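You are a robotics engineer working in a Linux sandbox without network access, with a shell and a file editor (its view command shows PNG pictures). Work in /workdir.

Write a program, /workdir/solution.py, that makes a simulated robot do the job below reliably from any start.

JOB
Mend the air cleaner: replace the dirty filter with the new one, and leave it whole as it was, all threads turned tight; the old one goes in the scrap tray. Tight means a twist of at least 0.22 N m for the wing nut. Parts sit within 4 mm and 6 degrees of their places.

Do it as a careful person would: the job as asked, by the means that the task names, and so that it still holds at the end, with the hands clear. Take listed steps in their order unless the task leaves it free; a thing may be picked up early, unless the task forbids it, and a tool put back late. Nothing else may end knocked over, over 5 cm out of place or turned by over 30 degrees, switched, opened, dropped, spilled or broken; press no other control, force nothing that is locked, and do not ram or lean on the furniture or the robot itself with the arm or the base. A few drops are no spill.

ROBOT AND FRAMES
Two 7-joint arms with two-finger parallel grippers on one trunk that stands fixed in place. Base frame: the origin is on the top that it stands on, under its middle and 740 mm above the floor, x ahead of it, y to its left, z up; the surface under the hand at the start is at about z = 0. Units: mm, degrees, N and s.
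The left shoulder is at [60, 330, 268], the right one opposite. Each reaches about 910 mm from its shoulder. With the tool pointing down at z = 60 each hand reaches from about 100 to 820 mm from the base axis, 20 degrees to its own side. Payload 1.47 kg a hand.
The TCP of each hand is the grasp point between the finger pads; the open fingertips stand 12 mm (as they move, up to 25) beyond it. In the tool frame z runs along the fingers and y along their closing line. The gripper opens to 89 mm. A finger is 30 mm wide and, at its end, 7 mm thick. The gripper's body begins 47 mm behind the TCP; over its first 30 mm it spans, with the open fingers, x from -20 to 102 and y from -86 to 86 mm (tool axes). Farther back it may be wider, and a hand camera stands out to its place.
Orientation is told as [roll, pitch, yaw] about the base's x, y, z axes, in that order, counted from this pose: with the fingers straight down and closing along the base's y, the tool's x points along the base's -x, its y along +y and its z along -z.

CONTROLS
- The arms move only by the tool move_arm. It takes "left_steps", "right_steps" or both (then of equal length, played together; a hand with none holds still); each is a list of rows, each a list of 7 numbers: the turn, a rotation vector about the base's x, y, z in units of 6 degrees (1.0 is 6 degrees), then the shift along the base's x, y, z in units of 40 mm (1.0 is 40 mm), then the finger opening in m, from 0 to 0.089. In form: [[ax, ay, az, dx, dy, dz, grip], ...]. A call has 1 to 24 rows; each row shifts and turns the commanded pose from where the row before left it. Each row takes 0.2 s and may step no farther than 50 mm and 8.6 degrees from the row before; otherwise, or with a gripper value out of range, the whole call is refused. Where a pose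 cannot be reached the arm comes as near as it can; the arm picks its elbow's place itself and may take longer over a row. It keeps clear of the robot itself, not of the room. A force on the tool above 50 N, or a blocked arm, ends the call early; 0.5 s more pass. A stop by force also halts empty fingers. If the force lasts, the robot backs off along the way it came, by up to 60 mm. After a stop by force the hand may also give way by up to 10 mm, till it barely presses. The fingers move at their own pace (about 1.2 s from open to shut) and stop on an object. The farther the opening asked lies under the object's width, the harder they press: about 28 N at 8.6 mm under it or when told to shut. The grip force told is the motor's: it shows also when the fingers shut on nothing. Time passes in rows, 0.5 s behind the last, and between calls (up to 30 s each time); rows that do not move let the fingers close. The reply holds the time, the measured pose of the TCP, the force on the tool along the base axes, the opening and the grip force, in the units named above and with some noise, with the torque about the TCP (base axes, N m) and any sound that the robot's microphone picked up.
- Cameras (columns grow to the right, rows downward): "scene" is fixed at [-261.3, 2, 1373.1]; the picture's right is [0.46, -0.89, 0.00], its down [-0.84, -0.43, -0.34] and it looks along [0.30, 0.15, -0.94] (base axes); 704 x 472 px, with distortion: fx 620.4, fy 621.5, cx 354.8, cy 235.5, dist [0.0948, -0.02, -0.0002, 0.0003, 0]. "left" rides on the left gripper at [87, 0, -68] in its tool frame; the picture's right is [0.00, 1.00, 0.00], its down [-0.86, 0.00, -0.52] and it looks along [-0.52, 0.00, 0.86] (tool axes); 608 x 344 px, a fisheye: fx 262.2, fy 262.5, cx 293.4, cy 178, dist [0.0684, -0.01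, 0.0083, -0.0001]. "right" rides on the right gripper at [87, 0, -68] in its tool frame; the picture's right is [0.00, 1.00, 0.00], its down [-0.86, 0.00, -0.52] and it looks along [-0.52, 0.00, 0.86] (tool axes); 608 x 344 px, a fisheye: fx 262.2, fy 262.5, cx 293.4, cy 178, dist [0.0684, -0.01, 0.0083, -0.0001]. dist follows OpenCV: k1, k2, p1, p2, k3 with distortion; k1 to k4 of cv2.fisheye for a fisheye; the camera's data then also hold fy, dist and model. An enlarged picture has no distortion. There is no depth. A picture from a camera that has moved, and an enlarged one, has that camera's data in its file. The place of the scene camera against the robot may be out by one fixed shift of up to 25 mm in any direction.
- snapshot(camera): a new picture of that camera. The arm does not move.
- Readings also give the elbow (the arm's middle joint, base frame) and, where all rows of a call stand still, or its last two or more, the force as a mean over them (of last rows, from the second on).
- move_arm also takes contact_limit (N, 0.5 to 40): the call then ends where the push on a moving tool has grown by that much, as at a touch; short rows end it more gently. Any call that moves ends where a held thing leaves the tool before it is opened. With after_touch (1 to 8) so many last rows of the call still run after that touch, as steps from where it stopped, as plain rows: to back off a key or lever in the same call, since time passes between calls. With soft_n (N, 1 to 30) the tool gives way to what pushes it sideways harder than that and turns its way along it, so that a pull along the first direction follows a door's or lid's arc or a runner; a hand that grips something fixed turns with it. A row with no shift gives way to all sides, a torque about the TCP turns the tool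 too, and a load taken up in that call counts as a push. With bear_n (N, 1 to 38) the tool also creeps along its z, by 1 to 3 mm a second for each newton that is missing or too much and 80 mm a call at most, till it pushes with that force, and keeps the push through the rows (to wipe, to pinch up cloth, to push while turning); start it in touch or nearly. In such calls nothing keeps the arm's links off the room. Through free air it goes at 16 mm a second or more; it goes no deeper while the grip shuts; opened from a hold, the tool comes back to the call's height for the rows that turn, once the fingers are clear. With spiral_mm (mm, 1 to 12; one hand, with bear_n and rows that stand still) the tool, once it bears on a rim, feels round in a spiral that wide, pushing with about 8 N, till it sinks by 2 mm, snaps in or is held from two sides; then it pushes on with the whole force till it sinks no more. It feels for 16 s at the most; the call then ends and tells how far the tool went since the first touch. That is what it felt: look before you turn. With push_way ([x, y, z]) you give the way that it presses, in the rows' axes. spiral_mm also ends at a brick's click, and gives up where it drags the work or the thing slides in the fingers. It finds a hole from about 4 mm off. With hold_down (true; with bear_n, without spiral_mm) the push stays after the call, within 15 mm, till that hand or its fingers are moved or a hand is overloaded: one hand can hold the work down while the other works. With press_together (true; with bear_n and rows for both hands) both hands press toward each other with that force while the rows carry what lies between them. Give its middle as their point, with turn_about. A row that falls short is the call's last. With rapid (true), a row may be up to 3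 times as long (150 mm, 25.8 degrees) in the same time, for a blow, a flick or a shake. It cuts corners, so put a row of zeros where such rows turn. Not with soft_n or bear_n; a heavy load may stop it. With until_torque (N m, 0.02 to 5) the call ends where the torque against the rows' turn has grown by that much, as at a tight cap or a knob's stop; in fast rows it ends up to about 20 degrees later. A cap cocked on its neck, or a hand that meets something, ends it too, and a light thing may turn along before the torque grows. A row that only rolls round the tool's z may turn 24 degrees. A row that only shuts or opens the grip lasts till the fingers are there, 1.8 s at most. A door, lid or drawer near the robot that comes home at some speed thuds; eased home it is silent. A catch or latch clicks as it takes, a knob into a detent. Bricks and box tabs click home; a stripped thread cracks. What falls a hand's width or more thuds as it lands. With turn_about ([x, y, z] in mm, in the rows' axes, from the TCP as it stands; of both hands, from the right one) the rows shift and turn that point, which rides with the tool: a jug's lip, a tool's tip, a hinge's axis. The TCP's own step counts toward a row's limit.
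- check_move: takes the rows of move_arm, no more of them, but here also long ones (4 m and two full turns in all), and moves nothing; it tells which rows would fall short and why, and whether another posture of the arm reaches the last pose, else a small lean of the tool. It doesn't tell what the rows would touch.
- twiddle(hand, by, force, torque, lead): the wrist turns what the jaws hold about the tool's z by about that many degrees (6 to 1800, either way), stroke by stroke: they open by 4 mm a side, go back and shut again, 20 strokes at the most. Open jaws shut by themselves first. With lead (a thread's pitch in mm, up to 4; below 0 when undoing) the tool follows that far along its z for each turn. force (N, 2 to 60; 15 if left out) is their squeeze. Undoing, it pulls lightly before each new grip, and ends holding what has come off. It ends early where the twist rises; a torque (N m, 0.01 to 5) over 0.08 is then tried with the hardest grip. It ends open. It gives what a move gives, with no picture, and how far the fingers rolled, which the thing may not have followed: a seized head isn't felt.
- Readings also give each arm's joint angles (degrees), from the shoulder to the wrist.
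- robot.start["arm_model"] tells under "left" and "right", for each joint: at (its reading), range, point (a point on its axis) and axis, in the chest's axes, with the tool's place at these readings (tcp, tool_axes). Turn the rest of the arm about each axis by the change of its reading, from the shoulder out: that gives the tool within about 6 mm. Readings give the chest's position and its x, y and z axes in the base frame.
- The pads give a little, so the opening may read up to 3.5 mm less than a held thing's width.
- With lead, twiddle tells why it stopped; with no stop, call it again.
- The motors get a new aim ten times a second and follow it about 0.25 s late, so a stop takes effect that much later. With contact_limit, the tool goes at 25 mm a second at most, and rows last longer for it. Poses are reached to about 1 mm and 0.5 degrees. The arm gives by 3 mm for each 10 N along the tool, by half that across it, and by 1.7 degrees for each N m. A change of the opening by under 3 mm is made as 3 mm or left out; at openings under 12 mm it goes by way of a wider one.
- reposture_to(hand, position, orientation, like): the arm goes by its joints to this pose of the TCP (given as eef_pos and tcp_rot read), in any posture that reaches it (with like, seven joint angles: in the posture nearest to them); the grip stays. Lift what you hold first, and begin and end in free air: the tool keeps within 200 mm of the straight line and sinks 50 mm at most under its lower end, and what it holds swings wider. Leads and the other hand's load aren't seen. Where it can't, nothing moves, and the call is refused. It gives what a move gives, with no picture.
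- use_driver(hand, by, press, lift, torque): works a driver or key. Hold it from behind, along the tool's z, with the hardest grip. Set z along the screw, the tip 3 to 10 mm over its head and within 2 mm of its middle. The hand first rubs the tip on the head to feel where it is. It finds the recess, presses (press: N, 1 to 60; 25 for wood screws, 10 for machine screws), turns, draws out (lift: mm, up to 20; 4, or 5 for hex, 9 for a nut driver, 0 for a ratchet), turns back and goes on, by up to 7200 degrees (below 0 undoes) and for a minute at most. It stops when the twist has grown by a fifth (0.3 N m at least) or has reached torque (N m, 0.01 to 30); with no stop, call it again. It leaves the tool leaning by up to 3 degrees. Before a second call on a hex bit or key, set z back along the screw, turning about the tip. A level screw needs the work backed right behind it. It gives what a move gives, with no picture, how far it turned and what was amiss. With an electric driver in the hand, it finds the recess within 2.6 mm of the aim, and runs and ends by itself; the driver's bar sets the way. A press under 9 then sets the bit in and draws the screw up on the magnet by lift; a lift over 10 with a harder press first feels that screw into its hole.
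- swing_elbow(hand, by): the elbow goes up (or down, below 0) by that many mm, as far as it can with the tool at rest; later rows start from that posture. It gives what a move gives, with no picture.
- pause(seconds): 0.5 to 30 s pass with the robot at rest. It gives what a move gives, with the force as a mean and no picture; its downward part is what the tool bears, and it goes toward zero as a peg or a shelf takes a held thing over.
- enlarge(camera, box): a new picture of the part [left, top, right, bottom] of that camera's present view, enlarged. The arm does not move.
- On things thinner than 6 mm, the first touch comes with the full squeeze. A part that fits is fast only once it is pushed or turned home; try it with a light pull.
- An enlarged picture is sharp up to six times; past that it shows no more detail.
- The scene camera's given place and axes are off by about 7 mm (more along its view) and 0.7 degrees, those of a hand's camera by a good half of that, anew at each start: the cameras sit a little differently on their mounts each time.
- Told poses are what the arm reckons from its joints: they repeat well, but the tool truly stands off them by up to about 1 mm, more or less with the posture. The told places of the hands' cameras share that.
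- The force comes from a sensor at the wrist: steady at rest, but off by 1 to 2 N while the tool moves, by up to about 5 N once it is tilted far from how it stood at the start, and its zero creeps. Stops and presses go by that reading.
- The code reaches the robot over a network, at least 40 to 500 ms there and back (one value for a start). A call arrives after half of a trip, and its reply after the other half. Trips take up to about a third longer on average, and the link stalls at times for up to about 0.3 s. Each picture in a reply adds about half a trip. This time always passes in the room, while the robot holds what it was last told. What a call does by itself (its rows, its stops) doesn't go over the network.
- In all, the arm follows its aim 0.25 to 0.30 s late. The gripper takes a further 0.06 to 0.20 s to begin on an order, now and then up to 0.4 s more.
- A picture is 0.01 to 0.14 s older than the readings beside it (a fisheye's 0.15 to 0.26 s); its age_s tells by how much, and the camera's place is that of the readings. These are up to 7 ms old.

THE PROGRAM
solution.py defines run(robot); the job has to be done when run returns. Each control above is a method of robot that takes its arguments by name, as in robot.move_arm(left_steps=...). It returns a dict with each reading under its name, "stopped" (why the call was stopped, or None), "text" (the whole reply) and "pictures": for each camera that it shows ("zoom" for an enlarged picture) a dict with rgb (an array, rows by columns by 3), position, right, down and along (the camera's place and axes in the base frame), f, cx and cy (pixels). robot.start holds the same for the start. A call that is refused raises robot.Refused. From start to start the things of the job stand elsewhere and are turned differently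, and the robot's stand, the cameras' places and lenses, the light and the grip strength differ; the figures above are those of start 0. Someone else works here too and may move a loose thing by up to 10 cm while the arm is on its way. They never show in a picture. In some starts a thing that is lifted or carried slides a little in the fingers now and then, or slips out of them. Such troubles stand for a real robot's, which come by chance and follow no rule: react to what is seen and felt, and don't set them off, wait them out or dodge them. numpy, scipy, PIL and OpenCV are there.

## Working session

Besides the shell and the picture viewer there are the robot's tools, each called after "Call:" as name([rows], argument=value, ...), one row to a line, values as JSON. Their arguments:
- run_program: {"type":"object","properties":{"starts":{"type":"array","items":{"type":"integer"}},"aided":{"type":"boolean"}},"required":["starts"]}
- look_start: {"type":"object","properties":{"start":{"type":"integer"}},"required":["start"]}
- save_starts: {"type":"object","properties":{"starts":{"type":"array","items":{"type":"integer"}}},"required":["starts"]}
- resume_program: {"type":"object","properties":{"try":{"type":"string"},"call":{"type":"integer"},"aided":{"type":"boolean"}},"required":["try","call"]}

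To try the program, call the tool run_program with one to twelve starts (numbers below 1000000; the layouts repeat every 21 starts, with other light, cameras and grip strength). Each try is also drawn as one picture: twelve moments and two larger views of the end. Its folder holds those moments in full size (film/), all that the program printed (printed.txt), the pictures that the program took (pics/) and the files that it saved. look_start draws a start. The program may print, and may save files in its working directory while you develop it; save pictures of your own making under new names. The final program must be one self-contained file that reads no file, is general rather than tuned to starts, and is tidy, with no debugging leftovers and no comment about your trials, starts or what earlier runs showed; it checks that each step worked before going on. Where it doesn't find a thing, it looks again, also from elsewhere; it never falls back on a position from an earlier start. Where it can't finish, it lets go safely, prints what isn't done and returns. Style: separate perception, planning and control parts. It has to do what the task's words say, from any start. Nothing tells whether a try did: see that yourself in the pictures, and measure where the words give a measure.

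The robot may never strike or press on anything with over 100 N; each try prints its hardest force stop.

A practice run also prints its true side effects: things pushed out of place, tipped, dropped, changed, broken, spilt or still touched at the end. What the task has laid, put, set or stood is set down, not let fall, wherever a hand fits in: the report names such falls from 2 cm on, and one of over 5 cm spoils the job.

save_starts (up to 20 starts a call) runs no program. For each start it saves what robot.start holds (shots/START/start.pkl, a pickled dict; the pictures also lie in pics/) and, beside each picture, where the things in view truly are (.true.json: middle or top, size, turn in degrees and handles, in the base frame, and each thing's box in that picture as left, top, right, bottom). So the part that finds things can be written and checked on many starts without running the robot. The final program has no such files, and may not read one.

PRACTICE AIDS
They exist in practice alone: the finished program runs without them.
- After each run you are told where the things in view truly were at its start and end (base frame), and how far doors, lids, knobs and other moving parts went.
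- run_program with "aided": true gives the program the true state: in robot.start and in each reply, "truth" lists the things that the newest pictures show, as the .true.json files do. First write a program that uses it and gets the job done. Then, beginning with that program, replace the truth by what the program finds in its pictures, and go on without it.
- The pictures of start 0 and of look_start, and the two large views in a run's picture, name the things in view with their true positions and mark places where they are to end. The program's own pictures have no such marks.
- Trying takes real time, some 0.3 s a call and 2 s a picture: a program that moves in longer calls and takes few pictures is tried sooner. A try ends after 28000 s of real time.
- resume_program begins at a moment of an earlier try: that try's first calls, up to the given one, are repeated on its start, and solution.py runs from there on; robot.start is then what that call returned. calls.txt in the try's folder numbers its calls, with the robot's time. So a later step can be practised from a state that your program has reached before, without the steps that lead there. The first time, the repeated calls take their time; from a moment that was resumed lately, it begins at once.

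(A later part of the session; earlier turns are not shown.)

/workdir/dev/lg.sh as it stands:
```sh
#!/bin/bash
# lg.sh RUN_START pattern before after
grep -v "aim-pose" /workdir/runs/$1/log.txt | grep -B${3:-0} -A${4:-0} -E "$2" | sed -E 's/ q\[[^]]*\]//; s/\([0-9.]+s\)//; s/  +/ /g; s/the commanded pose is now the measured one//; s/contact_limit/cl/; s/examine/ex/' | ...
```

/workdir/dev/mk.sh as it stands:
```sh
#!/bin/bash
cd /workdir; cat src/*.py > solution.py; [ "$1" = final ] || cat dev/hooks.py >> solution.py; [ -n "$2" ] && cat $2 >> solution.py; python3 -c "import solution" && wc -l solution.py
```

```bash
cd /workdir; cat src/d_planning.py src/e_control.py
```

```text
# ======================================================================================
# Planning
# ======================================================================================

class Arm:
    """The reach of one arm, in polar terms about its base.

    A polar pose is (azimuth, radius, z, twist, lean about x, lean about y).  The twist is
    the hand's turn against the arm, 0 with the camera on the far side.
    """

    AZIMUTH, RADIUS, Z, TWIST = range(4)
    NEAREST, FARTHEST, MOST_TWIST = 200.0, 780.0, 165.0

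    def __init__(self, readings, side):
        model = readings["arm_model"][side]
        chest = Pose(readings["chest position"], np.transpose(readings["chest axes"]))
        self.zero, self.limits = np.array(model["at"]), np.transpose(model["range"])
        self.pivots, self.axes = chest.apply(model["point"]), model["axis"] @ chest.r.T
        self.tool = chest @ Pose(model["tcp"], Rotation.from_matrix(np.transpose(model["tool_axes"])).as_matrix())
        self.base = self.pivots[0] * [1, 1, 0]

    def forward(self, joints):
        pose = self.tool
        for pivot, rotation in zip(self.pivots[::-1], turn(self.axes * (joints - self.zero)[:, None])[::-1]):
            pose = Pose(pivot - rotation @ pivot, rotation) @ pose
        return pose

    def posture(self, pose, swivel=0.0):
        """Joint angles for a pose with the elbow up and the upper arm swivelled by so much."""
        azimuth, _, _, twist = self.polar(pose)[:4]
        sign = np.sign(self.axes[0, 2])
        seed = np.clip([sign * azimuth, -10, swivel, 130, 0, 55, -sign * twist], *self.limits * 0.99)

        def misses(joints):
            reached = self.forward(joints)
            return np.r_[reached.p - pose.p, 5 * turn_vector(reached.r @ pose.r.T), joints[2] - swivel]
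        return least_squares(misses, seed, bounds=self.limits, max_nfev=40).x

    def polar(self, pose):
        lean = turn_between(-UP, pose.axis)
        azimuth = heading(pose.p - self.base)
        twist = wrap(heading(lean.T @ pose.r[:, 0]) - azimuth)
        return np.array([azimuth, apart(pose.p, self.base), pose.p[2], twist, *turn_vector(lean)[:2]])

    def pose(self, azimuth, radius, z, twist, lean_x=0.0, lean_y=0.0):
        down = tool_down(self.base + radius * toward(azimuth) + z * UP, twist + azimuth - 180)
        return down.nudged(np.r_[0, 0, 0, lean_x, lean_y, 0])


class Grip:
    """A way to take a part: the opening before, the gap after, and where the TCP stands in its frame.

    A small part that has toppled is pinched at the height given as pinch, with the fingers
    down and the camera on the side from which the hand can lean to right it.
    """

    def __init__(self, opening, gap, height, pinch=None, radius=0.0, yaws=range(0, 360, 10)):
        self.opening, self.gap, self.height, self.pinch = opening, gap, height, pinch
        self.local = [tool_down(side * toward(yaw + 90) + height * UP, yaw)
                      for yaw in yaws for side in {radius, -radius}]

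    def fits(self, gap):
        return abs(gap - self.gap) <= 3

    def tools(self, part, pose):
        """The tool poses for a part that lies so."""
        along_axis = [pose @ tool for tool in self.local]
        if self.pinch is None or pose.tilt < 12:
            return along_axis if pose.tilt < 55 else []
        place = pose.apply(self.pinch * UP) + 7 * pose.axis * [1, 1, 0]
        place[2] = max(place[2] - 6.7, part.lowest(pose) + 1.5) + fingertip_reach(self.gap)
        return [tool_down(place, heading(tool.r[:, 1]) - 90) for tool in along_axis
                if abs(tool.r[2, 1]) < 0.35 and tool.r[2, 0] < 0.4]


class RoughGrip(Grip):
    """Any hold from above on a small part, good only for moving it to where there is room."""

    def __init__(self, opening):
        super().__init__(opening, 14.5, 27)

    def fits(self, gap):
        return gap > 4

    def tools(self, part, pose):
        skin = pose.apply(part.skin)
        place = np.r_[skin[:, :2].mean(axis=0), part.lowest(pose) + self.height]
        tools = [tool_down(place + aside * toward(yaw), yaw) for yaw in range(0, 360, 10) for aside in (0, -8, 8)]
        return [tool for tool in tools if np.abs(tool.local(skin)[:, 1]).max() < self.opening / 2 - 3]


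FILTER_WALL, LID_KNOB, WASHER_RIM = Grip(35, 24, 54, radius=57.5), Grip(62, 48, 42.5), Grip(42, 25.8, 27, 4.5)
NUT_TIPS, NUT_FLATS = Grip(58, 45.8, 27.5, 17.3, yaws=(90, 270)), Grip(58, 14.5, 28.5, yaws=(0, 180))
PROPER_GRIP = {NEW_FILTER: FILTER_WALL, DIRTY_FILTER: FILTER_WALL, LID: LID_KNOB, WASHER: WASHER_RIM, NUT: NUT_TIPS}
ROUGH_GRIPS = [RoughGrip(opening) for opening in (56, 44, 35, 26)]
MOST_LEAN = 60.0


def standing(part, hold, place, yaw):
    """The tool pose that stands a held part on a place, as upright as the hand can lean for it."""
    tool = turn(yaw * UP) @ hold.r.T
    lean = turn_vector(turn_between(-UP, tool[:, 2]))
    attitude = turn(lean * (MOST_LEAN / max(np.linalg.norm(lean), MOST_LEAN) - 1)) @ turn(yaw * UP)
    return Pose(place - part.lowest(Pose(np.zeros(3), attitude)) * UP, attitude) @ hold.inverse()


def bulk(gap, load=None, hold=None):
    """Points over the underside of the hand and of what it holds, in the tool's frame."""
    tip = fingertip_reach(gap)
    finger = [(0, 0), (7, 0), (12, 17), (17, 42), (28, 54), (42, 63)]
    parts = [[(x, side * (gap / 2 + out), tip - back) for x in (-15, -5, 5, 15) for side in (-1, 1) for out, back in finger],
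             grid((42, 21), 10.5) + [60, 0, -47], grid((20, 70), 10) - 60 * UP, ring(55, -77, 30), ring(80, -170, 40)]
    if load is not None:
        disc = grid(load.radius, 12)
        disc = np.vstack([disc[np.linalg.norm(disc, axis=1) < load.radius], ring(load.radius, 0, 48)])
        parts += [hold.apply(disc), hold.apply(disc + load.height * UP)]
    return np.vstack(parts)


class Layout:
    """What is known to stand where, and where the table was seen bare."""

    CELL, CORNER, SIZE = 2.0, np.array([-300.0, -700.0]), (600, 850)
    POST_RADIUS = 68.0

    def __init__(self, posts):
        self.posts = np.array(posts)
        self.things, self.traces = {}, {}
        self.floor = grid((450, 750), 10) + [300, 150, 0]
        self.bare = np.zeros(len(self.floor), bool)
        self.far_corner = np.full(2, np.inf)

    def lose(self, shape):
        """Stop counting on a thing's place, but keep it as the spot to search from."""
        if shape in self.things:
            self.traces[shape] = self.things.pop(shape).p

    def note_bare(self, view):
        self.bare |= view.has_colour(self.floor, ((-0.08, 0.08), (-0.1, 0.1)))
        table = self.floor[self.room() > 25]
        if len(table):
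            self.far_corner = table[:, :2].max(axis=0)

    def room(self):
        """For each floor point, the radius of the bare table round it."""
        bare = cv2.medianBlur(np.uint8(self.bare).reshape(91, 151), 3)
        return 10 * cv2.distanceTransform(np.pad(bare, 1), cv2.DIST_L2, 5)[1:-1, 1:-1].ravel()

    def relief(self, margin, without=None):
        """A function that gives the height of the tallest thing within margin of points."""
        def cells(points):
            index = np.clip((points[..., :2] - self.CORNER) / self.CELL + 0.5, 0, np.subtract(self.SIZE, 1))
            return tuple(np.moveaxis(index.astype(int), -1, 0))
        heights = np.zeros(self.SIZE, np.float32)
        for shape, pose in self.things.items():
            if shape is not without:
                skin = pose.apply(shape.skin)
                np.maximum.at(heights, cells(skin), skin[:, 2])
        width = 2 * int(round(margin / self.CELL)) + 1
        heights = cv2.dilate(heights, cv2.getStructuringElement(cv2.MORPH_ELLIPSE, (width, width)))
        return lambda points: heights[cells(points)]

    def seat(self, part):
        """Where a part belongs in the cleaner."""
        return self.things[PAN].p + SEAT[part] * UP

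    def on_stud(self, pose):
        return PAN in self.things and apart(pose.p, self.things[PAN].p) < 3 and pose.tilt < 10 and pose.p[2] < STUD_TOP

    def rested(self, part, pose, view):
        """A small part's sighting, made surer by knowing what it must rest on."""
        if not part.small:
            return pose
        if self.on_stud(pose):
            return slid_onto(pose, view, self.things[PAN].p, view.tool.r[:, 0])
        skin = pose.apply(part.skin)
        return slid_onto(pose, view, pose.raised((self.relief(2, part)(skin) - skin[:, 2]).max()).p, UP)

    def crowding(self, points):
        """How far points come too near the robot's posts, or pass the table's far sides, where a wall may be."""
        nearest = np.linalg.norm(points[:, None, :2] - self.posts[:, :2], axis=-1).min()
        return max(self.POST_RADIUS + 15 - nearest, (points[:, :2] - self.far_corner).max(), 0)


def best_tool_pose(arm, layout, poses, body, now, without=None):
    """Of some tool poses, the one that leaves the hand most room and is easiest to reach, or None."""
    polar = np.array([arm.polar(pose) for pose in poses])
    radius, twist = polar[:, Arm.RADIUS], polar[:, Arm.TWIST]
    outward_lean = np.array([pose.axis @ toward(heading(pose.p - arm.base)) for pose in poses])
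    points = np.array([pose.apply(body) for pose in poses])
    cost = (0.03 * np.abs(radius - 380) + np.maximum(245 - radius, 0) + 0.03 * np.abs(twist - arm.polar(now)[Arm.TWIST])
            + 0.3 * np.maximum(np.abs(twist) - 105, 0)
            + 0.2 * np.linalg.norm(polar[:, 4:], axis=1) + 100 * np.maximum(outward_lean, 0)
            + [2 * layout.crowding(cloud) for cloud in points])
    for margin, price in ((2, 1000), (6, 60), (14, 20), (28, 6)):
        cost += price * np.any(layout.relief(margin, without)(points) > points[..., 2] + 1, axis=1)
    cost += 1000 * ((radius < Arm.NEAREST) | (radius > Arm.FARTHEST) | (np.abs(twist) > Arm.MOST_TWIST))
    return poses[int(np.argmin(cost))] if cost.min() < 1000 else None


def lowest_clear(pose, body, relief):
    """The lowest TCP height over a pose's place at which the body stays above the relief."""
    points = pose.apply(body)
    return pose.p[2] + float((relief(points) - points[:, 2]).max())


def polar_ways(first, last):
    """Smooth ways from one polar pose to another: the direct one and some that bend inward."""
    change = np.abs(last - first)
    for lead, bend in [(0.5, 0)] + [(lead, bend) for lead in (0, 0.5, 1) for bend in (-360, -240, -120)]:
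        if -bend > 12 * change[Arm.AZIMUTH]:
            continue
        control = (first + last) / 2
        control[Arm.AZIMUTH] = first[Arm.AZIMUTH] + lead * (last - first)[Arm.AZIMUTH]
        control[Arm.RADIUS] += bend
        count = max(change[Arm.AZIMUTH] / 3, (change[Arm.RADIUS] - bend) / 20, change[Arm.TWIST:].max() / 6)
        share = np.linspace(0, 1, int(count) + 2)[:, None]
        way = (1 - share) ** 2 * first + 2 * share * (1 - share) * control + share ** 2 * last
        if way[:, Arm.RADIUS].min() > min(first[Arm.RADIUS], last[Arm.RADIUS], 240) - 1:
            yield way, -0.03 * bend


def plan_route(arm, layout, start, goal, body, headroom):
    """Poses that swing the hand about its base to a goal, no higher than it takes to clear everything."""
    reliefs, routes = [(layout.relief(16), 0), (layout.relief(6), 45)], []
    for way, detour in polar_ways(arm.polar(start), arm.polar(goal)):
        poses = [arm.pose(*polar) for polar in way]
        along = length_along(np.array([pose.p[:2] for pose in poses]))
        cost = detour + 0.08 * along[-1] + 5 * max(layout.crowding(pose.apply(body)) for pose in poses)
        for relief, price in reliefs:
            needed = np.array([lowest_clear(pose, body, relief) + headroom for pose in poses])
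            needed[[0, -1]] = np.maximum(needed[[0, -1]], [start.p[2], goal.p[2]])
            heights = np.maximum((needed - np.abs(along[:, None] - along)).max(axis=1), min(start.p[2], goal.p[2]))
            routes.append((cost + price + (heights.mean() + heights.max()) / 2, poses, heights))
    _, poses, heights = min(routes, key=lambda route: route[0])
    return [pose.at_height(z) for pose, z in zip(poses, heights)] + [goal]


def choose_parking(arm, layout, work, parts):
    """Roomy places on the bare table for some parts, the biggest first; None if there are none."""
    floor, room, places = layout.floor, layout.room(), {}
    radius = np.linalg.norm(floor - arm.base, axis=1)
    way = np.linalg.norm(floor - work, axis=1)
    for margin in (40, 70, 100):
        room = np.where(layout.relief(margin)(floor) > 0.8 * margin + 30, np.minimum(room, margin), room)
    for part in sorted(parts, key=lambda shape: -shape.radius):
        spare = np.where((radius > 260) & (radius < 620), room - part.radius, -1)
        best = int(np.argmax(np.minimum(spare, 55) - 0.02 * way))
        if spare[best] < 0:
            return None
        places[part] = floor[best]
        room = np.minimum(room, np.linalg.norm(floor - floor[best], axis=1) - part.radius)
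    return places


# ======================================================================================
# Control: one hand
# ======================================================================================

class Setback(Exception):
    """A step went wrong in a way that another try may mend."""


class OutOfReach(Setback):
    """The arm touched nothing, but could not get to a pose."""


class Failure(Exception):
    """The job cannot be finished."""


class Link:
    """The robot's controls and its latest readings."""

    def __init__(self, robot):
        self.robot, self.readings = robot, dict(robot.start)

    def call(self, control, **arguments):
        try:
            reply = getattr(self.robot, control)(**arguments)
        except self.robot.Refused as reason:
            raise Setback(f"the robot refused {control}: {reason}") from reason
        self.readings.update(reply)
        return reply


class Hand:
    """An arm with its gripper and camera.

    aim is the pose last commanded, load the part in the fingers, grip the way it was taken
    and hold its pose in the tool's frame.
    """

    ROWS_PER_CALL = 24
    GIVE = np.array([0.15, 0.15, 0.3])

    def __init__(self, link, side):
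        self.link, self.side = link, side
        self.arm = Arm(link.readings, side)
        self.camera = Camera(link.readings["pictures"][side], self.pose)
        self.aim, self.opening = self.pose, 0.0 if self.reading("gripper_force") > 10 else self.gap
        self.load = self.grip = self.hold = None
        self.idle_force = np.zeros(3)

    def reading(self, name):
        return self.link.readings[f"{self.side}_{name}"]

    @property
    def pose(self):
        turned_by = Rotation.from_euler("xyz", self.reading("tcp_rot"), degrees=True).as_matrix()
        return Pose(self.reading("eef_pos"), turned_by @ FINGERS_DOWN)

    @property
    def gap(self):
        return self.reading("finger_gap")

    @property
    def twist(self):
        return self.arm.polar(self.aim)[Arm.TWIST]

    @property
    def body(self):
        return bulk(self.gap, self.load, self.hold)

    @property
    def load_pose(self):
        return self.pose @ self.hold

    @property
    def holds_squarely(self):
        return self.grip is PROPER_GRIP[self.load] and self.hold.tilt > 174

    def play(self, steps, **options):
        """Run steps of (shift, turn), one to a row; tells whether the robot ended them early."""
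        for first in range(0, len(steps), self.ROWS_PER_CALL):
            batch = np.array(steps[first:first + self.ROWS_PER_CALL], float)
            rows = np.column_stack([batch[:, 3:] / 6, batch[:, :3] / 40, np.full(len(batch), self.opening / 1000)])
            stopped = self.link.call("move_arm", **{f"{self.side}_steps": rows.tolist()}, **options)["stopped"]
            for step in batch:
                self.aim = self.aim.nudged(step)
            if stopped and "contact_limit" in options:
                way = batch[0, :3] / np.linalg.norm(batch[0, :3])
                self.aim = Pose(self.aim.p + way * (way @ (self.pose.p - self.aim.p)), self.aim.r)
            elif stopped or "bear_n" in options:
                self.aim = self.pose
            if self.load is not None and self.gap < self.grip.gap - 12:
                raise Setback(f"the {self.load.name} left the fingers")
            if stopped:
                return True
        return False

    def follow(self, poses, step=35.0, **options):
        steps, start = [], self.aim
        for goal in poses:
            change = np.r_[goal.p - start.p, turn_vector(goal.r @ start.r.T)]
            rows = max(np.linalg.norm(change[:3]) / step, np.linalg.norm(change[3:]) / 8)
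            if np.abs(change).max() > 0.05:
                steps += [change / np.ceil(rows)] * int(np.ceil(rows))
                start = goal
        return self.play(steps, **options)

    def move(self, *poses, step=35.0):
        """Go through some poses in free air."""
        stopped = self.follow(poses, step)
        astray = self.aim.inverse() @ self.pose
        if np.linalg.norm(astray.p) > 1.0 or np.linalg.norm(turn_vector(astray.r)) > 0.8:
            self.aim = self.pose
        if stopped:
            raise Setback(f"the {self.side} hand was stopped on its way")
        if np.linalg.norm(self.pose.p - poses[-1].p) > 6:
            raise OutOfReach(f"the {self.side} hand did not get where it was sent")

    def feel(self, goal, step=1.5, force=3.0):
        """Go slowly toward a pose; tells whether a touch ended the way."""
        return self.follow([goal], step, contact_limit=force)

    def settle(self, goal):
        """Come down to a pose from just above, steering out what the joints' friction leaves."""
        self.move(goal.raised(9), step=15)
        for gain in (0, 0.5, 0.5):
            self.play([np.r_[gain * (goal.p - self.pose.p)[:2], -3, 0, 0, 0]])

    def roll(self, angle, rate=22.5, **options):
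        """Turn about the fingers' direction, anticlockwise from above for a positive angle."""
        rows = max(int(np.ceil(abs(angle) / rate)), 1)
        return self.play([np.r_[0, 0, 0, -self.aim.axis * angle / rows]] * rows, **options)

    def stand(self, rows=3, **options):
        return self.play([np.zeros(6)] * rows, **options)

    def push(self):
        """The mean force on the resting tool, counted from what it bore in free air."""
        self.stand()
        return np.array(self.reading("contact_force")) - self.idle_force

    def ease(self):
        """Give way to what pushes the tool until hardly any force is left."""
        for _ in range(3):
            force = self.push()
            if np.linalg.norm(force) < 1.5:
                break
            self.play([np.r_[force * self.GIVE, 0, 0, 0]])

    def set_opening(self, opening):
        if abs(opening - self.opening) > 1:
            self.opening = opening
            self.stand(1)

    def let_go(self):
        self.load = self.hold = None
        self.set_opening(self.grip.opening)

    def straighten(self, slack=35.0):
        """Bring a swivelled elbow back up, in hops short enough for the tool to stay near its place."""
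        for _ in range(8):
            swivel = self.reading("joint angles")[2]
            if abs(swivel) < slack:
                return
            slack, pose = 12.0, self.aim
            like = self.arm.posture(pose, swivel - np.clip(swivel, -25, 25))
            angles = Rotation.from_matrix(pose.r @ FINGERS_DOWN).as_euler("xyz", degrees=True)
            try:
                self.link.call("reposture_to", hand=self.side, position=pose.p.tolist(),
                               orientation=angles.tolist(), like=like.tolist())
            except Setback:
                return

    def look(self, point=None, half=None):
        """A view from the hand's camera, enlarged round a point if one is given."""
        self.link.call("pause", seconds=0.5)
        self.idle_force = np.array(self.reading("contact_force"))
        box = None if point is None else self.camera.box_around(point, half, self.pose)
        if box is None:
            picture = self.link.call("snapshot", camera=self.side)["pictures"][self.side]
        else:
            picture = self.link.call("enlarge", camera=self.side, box=box)["pictures"]["zoom"]
        return View(picture, self.camera, self.pose, self.gap)
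```

```bash
cd /workdir; cat src/f_skills.py src/g_job.py; cat dev/hooks.py
```

```text
# ======================================================================================
# Control: finding, taking and setting down
# ======================================================================================

class Worker:
    """The skills of one hand among the things on the table."""

    TUCKED, SEARCH_HEIGHT, HIGH = 240.0, 230.0, 400.0

    def __init__(self, hand, layout, azimuths, rest_azimuth):
        self.hand, self.arm, self.layout, self.rest_azimuth = hand, hand.arm, layout, rest_azimuth
        self.lookouts = [self.arm.base + radius * toward(azimuth) for radius in (220, 390, 560)
                         for azimuth in np.arange(*azimuths, np.degrees(170 / radius))]

    def clear_of(self, pose, margin, headroom):
        """The pose at the height where hand and load pass over all that is within margin."""
        return pose.at_height(lowest_clear(pose, self.hand.body, self.layout.relief(margin)) + headroom)

    @property
    def headroom(self):
        """A load is carried low, but high enough that it may slide in the fingers."""
        return 40 if self.hand.load is None else 16 if self.hand.load.small else 30

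    def travel(self, goal):
        hand = self.hand
        route = plan_route(self.arm, self.layout, hand.aim, goal, hand.body, self.headroom)
        hand.move(*route, step=40 if hand.load is None else 25)
        hand.straighten()

    def stand_over(self, place, z, twist):
        """Go straight over a place, or as near to that as there is reach and room."""
        azimuth, farthest = heading(place - self.arm.base), np.clip(apart(place, self.arm.base), self.TUCKED, 680)
        goals = [self.arm.pose(azimuth, radius, z, twist) for radius in np.arange(farthest, self.TUCKED - 1, -15)]
        goal = min(goals, key=lambda pose: self.layout.crowding(pose.apply(self.hand.body)))
        with suppress(OutOfReach):
            self.travel(goal.at_height(max(z, self.clear_of(goal, 20, 30).p[2])))

    def swing_to(self, azimuth, twist):
        """Draw the hand in, high over everything, and swing it round its base."""
        now = self.arm.polar(self.hand.aim)
        self.hand.move(self.hand.aim.at_height(max(now[Arm.Z], self.HIGH - 150 if PAN in self.layout.things else self.HIGH)))
        self.travel(self.arm.pose(now[Arm.AZIMUTH], self.TUCKED + 20, self.HIGH, np.clip(now[Arm.TWIST], -120, 120)))
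        self.travel(self.arm.pose(azimuth, self.TUCKED + 20, self.HIGH, twist))

    def withdraw(self):
        """Take the arm out of the other's way."""
        self.swing_to(self.rest_azimuth, 90)
        self.travel(self.arm.pose(self.rest_azimuth, 400, self.HIGH, 90))
        self.hand.straighten(slack=8)
        return True

    def plan_tool(self, poses, opening, twists=None, without=None):
        if twists is not None:
            poses = [pose for pose in poses if twists[0] <= self.arm.polar(pose)[Arm.TWIST] < twists[1]]
        return best_tool_pose(self.arm, self.layout, poses, bulk(opening), self.hand.aim, without) if poses else None

    def plan_grasp(self, part, grip, twists=None):
        """The tool pose for a grip on a part, or None if there is no room for it."""
        return self.plan_tool(grip.tools(part, self.layout.things[part]), grip.opening, twists, part)

    def look_down_at(self, shape, place, z):
        """Stand over a place with the camera on its most open side."""
        relief, azimuth = self.layout.relief(10, shape), heading(place - self.arm.base)
        self.stand_over(place, z, min(range(-100, 101, 25), key=lambda twist: (
            relief(place + (shape.radius + 10) * toward(azimuth + twist)) + 0.05 * abs(twist - self.hand.twist))))

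    def guesses(self, shape):
        """Where a thing may be: where it was, back on its seat, or what looks like it, the nearest first."""
        layout, spots = self.layout, self.lookouts
        if shape in layout.things:
            yield layout.things[shape]
        layout.lose(shape)
        if shape in layout.traces:
            trace = layout.traces[shape]
            if shape in SEAT and apart(trace, layout.seat(shape)) < 30:
                yield upright(layout.seat(shape))
                layout.things.pop(shape)
            spots = [trace, *sorted(spots, key=lambda spot: apart(spot, trace))]
        for spot in spots:
            self.look_down_at(shape, spot, self.SEARCH_HEIGHT)
            view = self.hand.look(spot * [1, 1, 0], 125 + shape.radius)
            for sighting in sweep(shape, view, spot, [layout.relief(2)] + [layout.relief(8)] * (not shape.small)):
                if sighting.quality > LIKELY:
                    yield sighting.pose
                    layout.things.pop(shape, None)

    def examine_from_above(self, shape, guess, height):
        self.look_down_at(shape, guess.p, guess.p[2] + shape.height + height)
        view = self.hand.look(shape.middle(guess), shape.radius + 24)
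        return examine(shape, guess, view), view

    def examine_for_grasp(self, part, guess, twists):
        tool = self.plan_grasp(part, PROPER_GRIP[part], twists)
        if tool is None or tool.tilt < 168:
            return self.examine_from_above(part, guess, 60 + part.radius)
        self.travel(tool.raised(35 + 0.6 * part.radius))
        self.hand.set_opening(PROPER_GRIP[part].opening)
        view = self.hand.look(part.middle(guess), part.radius + 24)
        return examine(part, guess, view), view

    def find(self, shape, twists=None, to_grip=True):
        """Measure how a thing lies; one that is to be gripped is seen with the hand turned for that."""
        things = self.layout.things
        for guess in self.guesses(shape):
            for _ in range(3):
                things[shape] = guess
                sighting, view = (self.examine_for_grasp(shape, guess, twists) if to_grip
                                  else self.examine_from_above(shape, guess, 170))
                if sighting.quality < SURE:
                    break
                things[shape] = self.layout.rested(shape, sighting.pose, view)
                if np.linalg.norm(things[shape].p - guess.p) < 8 and abs(things[shape].tilt - guess.tilt) < 8:
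                    return things[shape]
                guess = things[shape]
        raise Failure(f"the {shape.name} is nowhere to be seen")

    def calibrate(self, part, guess):
        """Look at a level part from several sides to correct the camera; gives its pose, or None."""
        views = []
        self.layout.things[part] = guess
        for above, twist in ((200, -80), (110, -80), (110, 10), (110, 100)):
            self.stand_over(guess.p, guess.p[2] + part.height + above, twist)
            views.append(self.hand.look(part.middle(guess), part.radius + 35))
        self.layout.things[part] = self.hand.camera.calibrate(part, guess, views)
        return self.layout.things[part] or self.layout.things.pop(part)

    def grasp(self, part, grip, twists=None):
        """Shut the fingers on a part that has just been found."""
        hand, grasp = self.hand, self.plan_grasp(part, grip, twists)
        if grasp is None:
            raise Setback(f"there is no room to grip the {part.name}")
        tallest = grasp.local(self.layout.things[part].apply(part.skin))[:, 2].min()
        ready = Pose(grasp.apply(UP * (tallest - 32)), grasp.r)
        if np.linalg.norm(turn_vector(ready.r @ hand.aim.r.T)) > 25:
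            self.travel(ready)
        hand.set_opening(grip.opening)
        hand.move(ready, step=15)
        for _ in range(2):
            if not hand.feel(grasp, step=2.5, force=4):
                break
        if np.linalg.norm(hand.pose.p - grasp.p) > 2.5:
            raise Setback(f"the fingers met something on their way round the {part.name}")
        self.shut(part, grip)

    def shut(self, part, grip):
        self.hand.grip = grip
        self.hand.set_opening(0)
        if not grip.fits(self.hand.gap):
            self.release()
            raise Setback(f"the fingers did not shut on the {part.name} as they should")

    def lift(self, part):
        """Raise a gripped part until it is clear of what it sat on."""
        hand = self.hand
        hand.load, hand.hold = part, hand.pose.inverse() @ self.layout.things.pop(part)
        if hand.grip in ROUGH_GRIPS:
            hand.hold = tool_down(hand.grip.height * UP, 0).inverse()
        clear = self.clear_of(hand.aim, 6, 10)
        for _ in range(3):
            if not hand.feel(clear, step=4, force=12):
                return
        raise Setback(f"the {part.name} does not come free")

    def check_hold(self):
        """Measure how the load sits in the fingers; gives its pose."""
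        hand, part = self.hand, self.hand.load
        view = hand.look(part.middle(hand.load_pose), part.radius + 18)
        sighting = examine_held(part, hand.load_pose, view)
        if sighting.quality > LIKELY:
            hand.hold = hand.pose.inverse() @ sighting.pose
        return hand.load_pose

    def carry(self, place, twists=None):
        """Bring the load level over a place; gives the tool's pose for setting it there."""
        hand, part = self.hand, self.hand.load
        tool = self.plan_tool([standing(part, hand.hold, place, yaw) for yaw in range(0, 360, 10)],
                              hand.grip.opening, twists)
        if not tool:
            raise Setback(f"there is no room to set down the {part.name}")
        self.travel(self.clear_of(tool, 36, self.headroom))
        for _ in range(2):
            held = self.check_hold()
            tool = standing(part, hand.hold, place, held.yaw)
            hand.settle(self.clear_of(tool, 8, 4))
            if held.tilt < 4:
                break
        return tool

    def lower(self, tool):
        """Lower the load until it touches; gives how far that is above the tool's pose."""
        hand = self.hand
        for _ in range(4):
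            before = hand.pose.p[2]
            if not hand.feel(hand.aim.at_height(tool.p[2] - 6)):
                raise Setback(f"the {hand.load.name} found nothing to rest on")
            if hand.pose.p[2] < tool.p[2] + 2 or hand.pose.p[2] > before - 1:
                break
        return hand.pose.p[2] - tool.p[2]

    def set_down(self, place):
        """Set the load on a place and let go.

        A load that stops too high has either slid in the fingers or caught on the stud.
        """
        hand, part = self.hand, self.hand.load
        tool = self.carry(place)
        if self.lower(tool) > 2.5:
            yaw = self.check_hold().yaw
            tool = standing(part, hand.hold, place, yaw)
        if hand.pose.p[2] > tool.p[2] + 2.5 and apart(place, self.layout.things[PAN].p) < 10:
            hand.stand(6, bear_n=6, spiral_mm=4)
            hand.ease()
            self.lower(tool)
        if hand.pose.p[2] > tool.p[2] + 4:
            raise Setback(f"the {part.name} stopped short of its place")
        self.release()

    def lay_aside(self, place):
        """Put down a part that is not held squarely, so that the next grip on it is better."""
        hand = self.hand
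        if hand.grip not in ROUGH_GRIPS:
            return self.set_down(place)
        twist = hand.twist - np.copysign(60, hand.twist)
        tool = self.arm.pose(heading(place - self.arm.base), apart(place, self.arm.base), hand.grip.height, twist)
        self.travel(tool.raised(20))
        self.lower(tool)
        self.release()

    def release(self):
        """Open the fingers and draw them back; a part that was stood down aslant will tip upright."""
        hand = self.hand
        if hand.load is not None:
            self.layout.things[hand.load] = upright(hand.load_pose.p, hand.load_pose.yaw)
        hand.let_go()
        hand.move(Pose(hand.aim.apply(-35 * UP), hand.aim.r), step=15)

    def recover(self):
        """After a setback, note what the fingers hold and get up into free air."""
        hand, part = self.hand, self.hand.load
        hand.load, height = None, hand.aim.p[2] + 20
        hand.stand()
        if part is not None and hand.gap > 4:
            hand.load = part
        elif part is not None:
            self.layout.traces[part], height = hand.load_pose.p, max(height, self.SEARCH_HEIGHT)
        elif hand.opening == 0:
            hand.let_go()
        hand.follow([hand.aim.at_height(height)], step=15)
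        if height >= self.SEARCH_HEIGHT:
            hand.straighten(slack=15)


# ======================================================================================
# Control: the job
# ======================================================================================

class Job:
    """The steps of the filter change, each checked before the next begins."""

    TRIES = 16
    THREAD_PITCH = 1.0
    STROKE = (-80.0, 100.0)
    TIGHT = 0.45

    def __init__(self, robot):
        link = Link(robot)
        left, right = Hand(link, "left"), Hand(link, "right")
        self.layout = Layout([left.arm.base, right.arm.base, link.readings["chest position"]])
        self.left = Worker(left, self.layout, (-50, 100), rest_azimuth=140)
        self.right = Worker(right, self.layout, (-5, 90), rest_azimuth=5)
        self.parking, self.failed_grips = None, 0

    def steps(self):
        """Each step's name, the hand that does it and an attempt that tells whether it is done."""
        left, right = self.left, self.right
        return [("draw the left hand back", left, left.withdraw),
                ("find the things", right, self.survey),
                ("take off the wing nut", right, lambda: self.park(NUT)),
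                ("take off the washer", right, lambda: self.park(WASHER)),
                ("take off the lid", right, lambda: self.park(LID)),
                ("put the dirty filter in the scrap tray", right, self.scrap_filter),
                ("make room for the left hand", right, right.withdraw),
                ("find the new filter", left, self.find_new_filter),
                ("put the new filter in", left, lambda: self.seat(left, NEW_FILTER, 5)),
                ("take the left hand away", left, left.withdraw),
                ("see that the new filter is seated", right, lambda: self.seat(right, NEW_FILTER)),
                ("put the lid back", right, lambda: self.seat(right, LID)),
                ("put the washer back", right, lambda: self.seat(right, WASHER)),
                ("screw the wing nut tight", right, self.fit_nut),
                ("see that the air cleaner is whole", right, self.inspect),
                ("take the right hand away", right, right.withdraw)]

    def persist(self, worker, attempt):
        """Repeat an attempt until it reports success."""
        trouble = "a part would not stay as it was put"
        for _ in range(self.TRIES):
            try:
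                if attempt():
                    return
            except Setback as setback:
                trouble = str(setback)
                print(f"  {trouble}; trying again")
                worker.recover()
        raise Failure(trouble)

    # ---- finding the things

    def survey(self):
        right, views = self.right, []
        for lookout in ((50, 426), (20, 400), (70, 380)):
            right.hand.move(right.hand.aim.at_height(Worker.HIGH))
            for twist in (130, 40, -50, -135):
                right.travel(right.arm.pose(*lookout, Worker.HIGH, twist))
                views.append(right.hand.look())
            right.hand.camera.learn_table_colour(views)
            if self.find_cleaner(views) and self.find_surroundings(views):
                return True
        if not self.parking or TRAY not in self.layout.things:
            raise Failure("the air cleaner, the scrap tray or room for the parts was not seen")
        return True

    def find_cleaner(self, views):
        things = self.layout.things
        for sighting in [] if PAN in things else survey_for(LID, views, SEAT[LID], 5)[:2]:
            if self.right.calibrate(LID, sighting.pose.at_height(SEAT[LID])):
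                things[PAN] = things[LID].at_height(0)
                things.update({part: upright(self.layout.seat(part)) for part in (DIRTY_FILTER, WASHER, NUT)})
                break
        return PAN in things

    def find_surroundings(self, views):
        layout = self.layout
        for view in views:
            layout.note_bare(view)
        for shape, step, yaws in ((NEW_FILTER, 5, [0]), (TRAY, 9, range(0, 90, 6)), (LEAFLET, 13, range(-40, 41, 5))):
            for sighting in [] if shape in layout.things else survey_for(shape, views, 0, step, yaws)[:1]:
                layout.things[shape] = sighting.pose
        self.parking = choose_parking(self.right.arm, layout, layout.things[PAN].p, (LID, NUT, WASHER))
        return self.parking and TRAY in layout.things and LEAFLET in layout.things

    def find_new_filter(self):
        left = self.left
        left.swing_to(45, 90)
        left.hand.camera.learn_table_colour([left.hand.look()])
        return left.calibrate(NEW_FILTER, upright(left.find(NEW_FILTER).p).at_height(0))

    # ---- moving the parts

    def take(self, worker, part):
        """Pick up a part that has just been found; a small one roughly, where the proper grip will not do."""
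        on_stud, grips = self.layout.on_stud(self.layout.things[part]), [PROPER_GRIP[part]]
        if part.small and not on_stud:
            grips = grips + ROUGH_GRIPS if self.failed_grips % 3 < 2 else ROUGH_GRIPS
        self.failed_grips += 1
        if part is NUT and on_stud:
            self.unscrew()
        else:
            worker.grasp(part, next((grip for grip in grips if worker.plan_grasp(part, grip)), grips[0]))
        worker.lift(part)
        self.failed_grips = 0

    def bring(self, worker, part, place, slack):
        """Tell whether a part stands level within slack mm of a place; if not, put it there."""
        if worker.hand.load is None:
            pose = worker.find(part)
            if apart(pose.p, place) < slack and abs(pose.p[2] - place[2]) < 2.5 and pose.tilt < 4:
                return True
            self.take(worker, part)
        if part.small and not worker.hand.holds_squarely:
            worker.lay_aside(self.parking[LID])
        else:
            worker.set_down(place)
        return False

    def park(self, part):
        return self.bring(self.right, part, self.parking[part], 40)

    def seat(self, worker, part, slack=2.5):
        return self.bring(worker, part, self.layout.seat(part), slack)

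    def scrap_filter(self):
        """If the filter could not be set down, it goes back so that the tray can be looked at afresh."""
        right = self.right
        if right.hand.load is not None:
            right.set_down(self.layout.seat(DIRTY_FILTER))
        return self.bring(right, DIRTY_FILTER, right.find(TRAY, to_grip=False).at_height(TRAY_FLOOR).p, 25)

    def inspect(self):
        for part, slack in ((LID, 2.5), (NUT, 3.5)):
            pose = self.right.find(part, to_grip=part is NUT)
            if np.linalg.norm(pose.p - self.layout.seat(part)) > slack or pose.tilt > 4:
                raise Setback(f"the {part.name} does not sit as it should")
        return True

    # ---- the wing nut

    def grip_on_stud(self, grip, twists):
        """Take the nut that has just been found on the stud; gives its pose in the tool's frame."""
        things, hand = self.layout.things, self.right.hand
        things[NUT] = upright(things[PAN].p + max(things[NUT].p[2], SEAT[NUT]) * UP, things[NUT].yaw)
        self.right.grasp(NUT, grip, twists)
        hand.ease()
        return hand.pose.inverse() @ things[NUT]

    def regrip(self, half_turn):
        """Open, turn back by half a turn and take the wing tips again, following the thread's rise."""
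        hand = self.right.hand
        hand.let_go()
        hand.roll(-half_turn)
        upright_again = 0.5 * turn_vector(turn_between(hand.pose.axis, -UP))
        hand.play([np.r_[UP * self.THREAD_PITCH * half_turn / 360, upright_again]])
        self.right.shut(NUT, NUT_TIPS)

    def thread_holds(self):
        """Pull lightly at the gripped nut."""
        hand = self.right.hand
        pull = np.r_[UP * (2.4 + hand.GIVE[2] * hand.push()[2]), 0, 0, 0]
        hand.play([pull])
        holds = hand.push()[2] < -1.5
        hand.play([-pull])
        return holds

    def unscrew(self):
        """Undo the nut that has just been found on the stud, and keep it in the fingers."""
        right, hand, (low, high) = self.right, self.right.hand, self.STROKE
        if self.layout.things[NUT].p[2] < SEAT[NUT] + 3:
            self.grip_on_stud(NUT_FLATS, (-115, 65))
            hand.roll(80, rate=6)
            right.release()
            right.find(NUT, twists=self.STROKE)
        hold = self.grip_on_stud(NUT_TIPS, self.STROKE)
        for _ in range(40):
            hand.roll(high - hand.twist, rate=18)
            self.layout.things[NUT] = hand.pose @ hold
            if not NUT_TIPS.fits(hand.gap):
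                raise Setback("the fingers slipped off the wings")
            if not self.thread_holds():
                return
            self.regrip(high - low)
        raise Setback("the wing nut does not come off")

    def start_thread(self):
        """Press the gripped nut lightly on the stud and turn it until the thread has taken."""
        hand, (low, high) = self.right.hand, self.STROKE
        for _ in range(5):
            if self.thread_holds():
                return
            if hand.twist < low + 20:
                self.regrip(low - high)
            hand.stand(6, bear_n=5, soft_n=1)
            hand.roll(low - hand.twist, rate=15, bear_n=5, soft_n=1)
            hand.ease()
        raise Setback("the thread does not take")

    def spin_down(self, hold):
        """Run the gripped nut down until it meets the washer, and let go."""
        hand, (low, high) = self.right.hand, self.STROKE
        for _ in range(40):
            if hand.twist < low + 20:
                self.regrip(low - high)
                hand.ease()
            met = hand.roll(low - hand.twist, rate=15, until_torque=0.12)
            self.layout.things[NUT] = hand.pose @ hold
            if met or not NUT_TIPS.fits(hand.gap):
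                break
        self.right.release()

    def tighten(self):
        """Turn the nut by its flats; tells whether it then withstands the torque of a tight nut."""
        hand = self.right.hand
        self.grip_on_stud(NUT_FLATS, (-30, 150))
        for _ in range(30):
            if hand.roll(-18, rate=1.5, until_torque=self.TIGHT):
                hand.roll(-1)
            hand.stand()
            torque = hand.reading("wrist_torque")[2]
            if torque >= self.TIGHT or hand.twist < -130:
                break
        hand.roll(4)
        self.right.release()
        print(f"  the wing nut takes {torque:.2f} N m")
        return torque >= self.TIGHT

    def put_nut_on(self):
        """Start the nut on the stud; one that is not held squarely is stood on the table for a new grip."""
        right, hand, high = self.right, self.right.hand, self.STROKE[1]
        if hand.holds_squarely:
            tool = right.carry(self.layout.seat(NUT), twists=(high - 10, high + 1))
        if not hand.holds_squarely:
            return right.lay_aside(self.parking[LID])
        right.lower(tool)
        hold, self.layout.things[NUT] = hand.hold, hand.load_pose
        self.start_thread()
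        self.layout.things[NUT] = hand.pose @ hold
        right.release()

    def fit_nut(self):
        right = self.right
        if right.hand.load is None and self.layout.on_stud(right.find(NUT)):
            hold = self.grip_on_stud(NUT_TIPS, self.STROKE)
            self.start_thread()
            self.spin_down(hold)
            return self.layout.on_stud(right.find(NUT)) and self.tighten()
        if right.hand.load is None:
            self.take(right, NUT)
        self.put_nut_on()
        return False

    # ---- giving up

    def let_go_safely(self):
        """Set down whatever is still held where it is, and raise the hands."""
        for worker in (self.left, self.right):
            hand = worker.hand
            try:
                if hand.load is not None:
                    hand.feel(hand.aim.at_height(15), step=3)
                if hand.aim.p[2] < 250:
                    worker.release()
                    hand.move(hand.aim.raised(80))
            except Setback as setback:
                print(f"  {setback}")


def run(robot):
    job = Job(robot)
    steps = job.steps()
    for number, (name, worker, attempt) in enumerate(steps):
        try:
            job.persist(worker, attempt)
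        except (Failure, Setback) as reason:
            job.let_go_safely()
            print(f"Stopped, because {reason}. Not done: " + "; ".join(step[0] for step in steps[number:]) + ".")
            return
        print(f"Done: {name}.")


# ---------------- development hooks (not part of the final program)
import time as _time, functools as _ft
np.set_printoptions(precision=1,suppress=True,linewidth=200)
_Q=[]; _N=[0]; _TRUTH={}
import builtins as _b
def print(*a):
    s=' '.join(map(str,a))
    with open('log.txt','a') as f: f.write(s+'\n')
    if s.startswith('Stopped') : _b.print(s[:110])
_TN={'new filter':'new filter','dirty filter':'dirty filter','lid':'air cleaner lid','washer':'sealing washer','wing nut':'wing nut','scrap tray':'scrap tray','leaflet':'air cleaner leaflet'}
_call=Link.call
def _logged(self,control,**a):
    _N[0]+=1
    r=_call(self,control,**a)
    t=r.get('truth')
    if t is not None:
        _TRUTH.clear(); _TRUTH.update({x['name']:x for x in (t['things'] if isinstance(t,dict) else t)})
    if control in('move_arm','reposture_to'):
        h=a.get('hand') or ('left' if 'left_steps' in a else 'right')
        extra=' | '.join(l for l in r['text'].split('\n') if l and not l.startswith(('left_','right_','chest','clock','right joints')))
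        extra=extra.split('| ',1)[1] if '| ' in extra else '' if 'joints allow' in extra else extra
        opts={k:v for k,v in a.items() if k in('contact_limit','bear_n','spiral_mm','until_torque')}
        print(f"      #{_N[0]} {h[0]} {'REPOS' if control[0]=='r' else len(a[h+'_steps'])} {opts or ''} p{r[h+'_eef_pos']} r{r[h+'_tcp_rot']} F{r[h+'_contact_force']} T{r[h+'_wrist_torque'][2]} g{r[h+'_finger_gap']} q{np.round(r[h+'_joint angles']).astype(int).tolist()} {extra[:200]}")
    return r
Link.call=_logged
_play=Hand.play
def _play2(self,steps,**o):
    r=_play(self,steps,**o); print('      #   aim-pose',(self.aim.p-self.pose.p).round(1).tolist()); return r
Hand.play=_play2
def _tr(shape):
    t=_TRUTH.get(_TN.get(shape.name))
    return '' if t is None else f"  TRUE {t['centre']} z{t.get('foot_top_z')} tilt {t.get('tilt')} yaw {t.get('yaw')}"
def _d(s): return f'{s.pose.p.round(2)} tilt {s.pose.tilt:.1f} yaw {heading(s.pose.r[:,0]):.0f} q {s.quality:.2f}'
def _wrapv(name):
    f=globals()[name]
    def g(shape,*a,**k):
        t=_time.process_time(); _Q.append(name); s=f(shape,*a,**k); _Q.pop()
        if 'survey_for' in _Q: return s
        txt=_d(s) if isinstance(s,Sighting) else ' / '.join(_d(x) for x in (s[:2] if name=='sweep' else s[:1]+[y for y in s if apart(y.pose.p,s[0].pose.p)>20][:1]))
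        print(f'   @{_N[0]} {name} {shape.name}: {txt} ({_time.process_time()-t:.1f}s){_tr(shape)}'); return s
    globals()[name]=g
for _n in('examine','examine_held','sweep','survey_for'): _wrapv(_n)
_cal=Camera.calibrate
def _cal2(self,shape,guess,views):
    _Q.append('survey_for'); p=_cal(self,shape,guess,views); _Q.pop(); print('   calib',None if p is None else p.p.round(2).tolist(),self.correction.p,turn_vector(self.correction.r).round(2).tolist(),'colour',self.table_colour.round(2).tolist(),[(fit(shape,p,v,LEVEL).pose.p-p.p).round(1).tolist() for v in views] if p else ''); return p
Camera.calibrate=_cal2
_cp=choose_parking
def choose_parking(*a):
    r=_cp(*a); print('   far corner',a[1].far_corner,'parking',r and {k.name:v[:2].tolist() for k,v in r.items()}); return r
```

```bash
cd /workdir; dev/lg.sh 033_start25 "stopped on its way" 14 14 260; cat dev/dt.sh dev/x3.py | head -80; cat dev/ed.py
```

```text
 #330 r 7 p[148.1, 114.7, 145.7] r[-0.2, 0.0, -8.6] F[0.3, 0.0, 0.0] T0.01 g34.8 
 #331 r REPOS p[148.1, 114.6, 145.9] r[-0.1, 0.0, -8.6] F[0.1, 0.0, -0.4] T0.01 g34.8 
 #332 r REPOS p[148.0, 114.7, 146.0] r[-0.1, 0.0, -8.6] F[-0.5, 0.0, -0.4] T0.02 g34.8 
 @334 ex new filter: [156.1 171.6 14.4] tilt 0.0 yaw -93 q 0.82 TRUE [156.0, 171.0, 40.0] z[15.0, 65.0] tilt 0 yaw -126.0
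Done: see that the new filter is seated.
 #335 r 24 p[383.4, -283.4, 137.7] r[-0.2, 0.2, -76.5] F[0.2, 0.3, -0.5] T0.02 g34.8 
 #336 r 1 p[389.2, -299.2, 137.3] r[-0.2, 0.2, -79.1] F[-0.1, 0.3, 0.1] T0.03 g34.8 
 #337 r 1 p[389.9, -299.3, 137.1] r[-0.2, 0.1, -79.1] F[-0.5, 0.0, -0.1] T0.03 g62.0 
 @339 ex lid: [ 389.8 -299.6 -0.2] tilt 0.0 yaw -71 q 0.83 TRUE [390.0, -300.0, 16.0] z[0.0, 31.0] tilt 0 yaw -157.0
 #340 r 5 p[389.9, -300.3, 62.2] r[-0.2, 0.0, -80.8] F[-0.2, 0.1, 0.1] T0.03 g62.0 
 #341 r 9 {'cl': 4} p[389.9, -299.6, 41.9] r[-0.2, 0.0, -80.8] F[0.0, 0.1, -0.2] T0.02 g62.0 
 #342 r 1 p[389.7, -299.5, 42.2] r[0.0, -0.1, -80.8] F[-1.0, 0.2, -0.1] T0.02 g48.8 
 #343 r 3 {'cl': 12} p[389.8, -299.6, 52.6] r[-0.1, 0.0, -80.8] F[-0.2, 0.2, -3.0] T0.02 g48.8 
 #344 r 24 p[376.4, -283.5, 135.0] r[0.2, -0.1, -80.9] F[-0.5, -0.3, -0.5] T0.01 g38.8 stopped in row 6 (right hand): the held thing left the tool; 
 the right hand was stopped on its way; trying again
 #345 r 3 p[376.3, -283.5, 134.9] r[0.1, -0.1, -80.9] F[-0.2, -0.3, -0.5] T0.02 g0.0 
 #346 r 7 p[376.5, -283.7, 230.5] r[0.3, 0.0, -80.9] F[-0.2, 0.5, -0.6] T0.01 g0.0 
 #347 r REPOS p[376.3, -283.6, 229.9] r[0.1, 0.0, -80.8] F[0.2, 0.5, -0.1] T0.01 g0.0 
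 #348 r 2 p[376.4, -283.6, 229.9] r[0.2, -0.1, -71.6] F[-0.3, 0.3, -0.5] T0.02 g0.0 
 @350 sweep lid: [ 388.9 -299.9 -2. ] tilt 0.0 yaw -2 q 0.75 / [ 388.9 -299.9 -2. ] tilt 0.0 yaw 137 q 0.75 TRUE [391.0, -300.0, 16.0] z[0.0, 31.0] tilt 0 yaw -157.0
 #351 r 4 p[388.8, -300.0, 135.4] r[-0.1, 0.0, -72.4] F[-0.5, 0.1, -0.3] T0.02 g0.0 
 #352 r 1 p[388.5, -300.0, 135.2] r[-0.1, 0.0, -72.3] F[-0.2, 0.3, -0.2] T0.03 g62.0 
 @354 ex lid: [ 390.2 -299.8 -0.2] tilt 0.0 yaw 0 q 0.83 TRUE [391.0, -300.0, 16.0] z[0.0, 31.0] tilt 0 yaw -157.0
 #355 r 5 p[390.7, -300.4, 62.8] r[-0.3, -0.1, -69.6] F[-0.3, 0.7, -0.3] T0.02 g62.0 
 #356 r 9 {'cl': 4} p[390.6, -300.2, 41.7] r[-0.3, -0.1, -69.6] F[-0.3, 0.1, -0.6] T0.02 g62.0 
 #357 r 1 p[390.4, -300.1, 42.0] r[-0.1, -0.1, -69.6] F[-0.1, 0.4, -0.5] T0.02 g47.6 
 #358 r 3 {'cl': 12} p[390.0, -300.5, 52.2] r[-0.2, -0.1, -69.6] F[0.2, 0.2, -3.2] T0.01 g47.6 
 #359 r 24 p[249.8, -20.4, 130.5] r[-0.1, 0.2, -84.3] F[0.0, 0.3, -3.0] T0.03 g47.2 
 #360 r 14 p[156.3, 169.7, 176.5] r[-0.1, -0.1, -90.0] F[0.0, 0.1, -3.4] T0.02 g47.2 
#!/bin/bash
# dt.sh PART n seed
cd /workdir; (cat dev/x2.py; echo "def run(robot): _droptest(robot,$1,$2,$3)") > dev/x3.py; dev/mk.sh dev dev/x3.py


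# ---- drop test: drop PART at random moments of its carry, again and again
import os
def _droptest(robot,part,n,seed):
    job=Job(robot); rng=np.random.default_rng(seed+int(abs(robot.start['right_eef_pos'][0])*10)+int(robot.start['pictures']['scene']['rgb'].sum())%9973)
    armed=[None]; count=[0]; tr=Worker.travel
    def travel(self,goal):
        hand=self.hand
        if hand.load is not None and armed[0] is not None and hand.load is part and hand.holds_squarely and apart(goal.p,hand.aim.p)>100:
            share,armed[0]=armed[0],None
            poses=plan_route(self.arm,self.layout,hand.aim,goal,hand.body,16)
            k=max(int(share*len(poses)),1); hand.move(*poses[:k],step=25); count[0]+=1
            lp=hand.load_pose; hand.opening=hand.grip.gap+7; load,hand.load=hand.load,None
            hand.stand(1); hand.follow([hand.aim.raised(45)]); hand.set_opening(0); hand.load=load
            print(f'DROP {count[0]} {part.name} from {lp.p}'); _first[0]=True
            raise Setback('(injected)')
        tr(self,goal)
    Worker.travel=travel
    _first=[False]; lk=Hand.look
    def look(self,*a):
        v=lk(self,*a)
        if _first[0]: _first[0]=False; t=_TRUTH.get(_TN[part.name]); print('LANDED',t and (t['centre'],t['tilt'],t['yaw'],t['foot_top_z']))
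        return v
    Hand.look=look
    right,left=job.right,job.left
    try:
        for name,worker,attempt in job.steps():
            key={NUT:'take off the wing nut',WASHER:'take off the washer',LID:'take off the lid',DIRTY_FILTER:'put the dirty filter in the scrap tray',NEW_FILTER:'put the new filter in'}[part]
            if name!=key: job.persist(worker,attempt); continue
            if part is NEW_FILTER: home=job.layout.things[part].at_height(0).p
            job.persist(worker,attempt)
            for i in range(n):
                if part is NUT:
                    def there():
                        if right.hand.load is None:
                            if job.layout.on_stud(right.find(NUT)): return True
                            job.take(right,NUT)
                        job.put_nut_on(); return False
                else: there=lambda: job.seat(worker,part,5)
                back=attempt if part is not NEW_FILTER else lambda: job.bring(left,part,home,20)
                for a in ((there,back) if part is not NEW_FILTER else (back,there)):
                    armed[0]=rng.uniform(.03,.97); job.persist(worker,a); print('RECOVERED')
            break
    except (Failure,Setback) as e: job.let_go_safely(); print('Stopped, because',e)
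    _b.print('drops',count[0])
def run(robot): _droptest(robot,NEW_FILTER,4,5)
def sub(f,a,b,cnt=1):
    s=open(f).read(); assert a in s,(f,a); open(f,'w').write(s.replace(a,b) if cnt==0 else s.replace(a,b,cnt))
def between(f,a,b,new):
    s=open(f).read(); i=s.index(a); j=s.index(b,i) if b else len(s); open(f,'w').write(s[:i]+new+s[j:])
G,S,V,P,C,K,J=['/workdir/src/'+n+'.py' for n in 'a_geometry b_shapes c_vision d_planning e_control f_skills g_job'.split()]; H='/workdir/dev/hooks.py'
```

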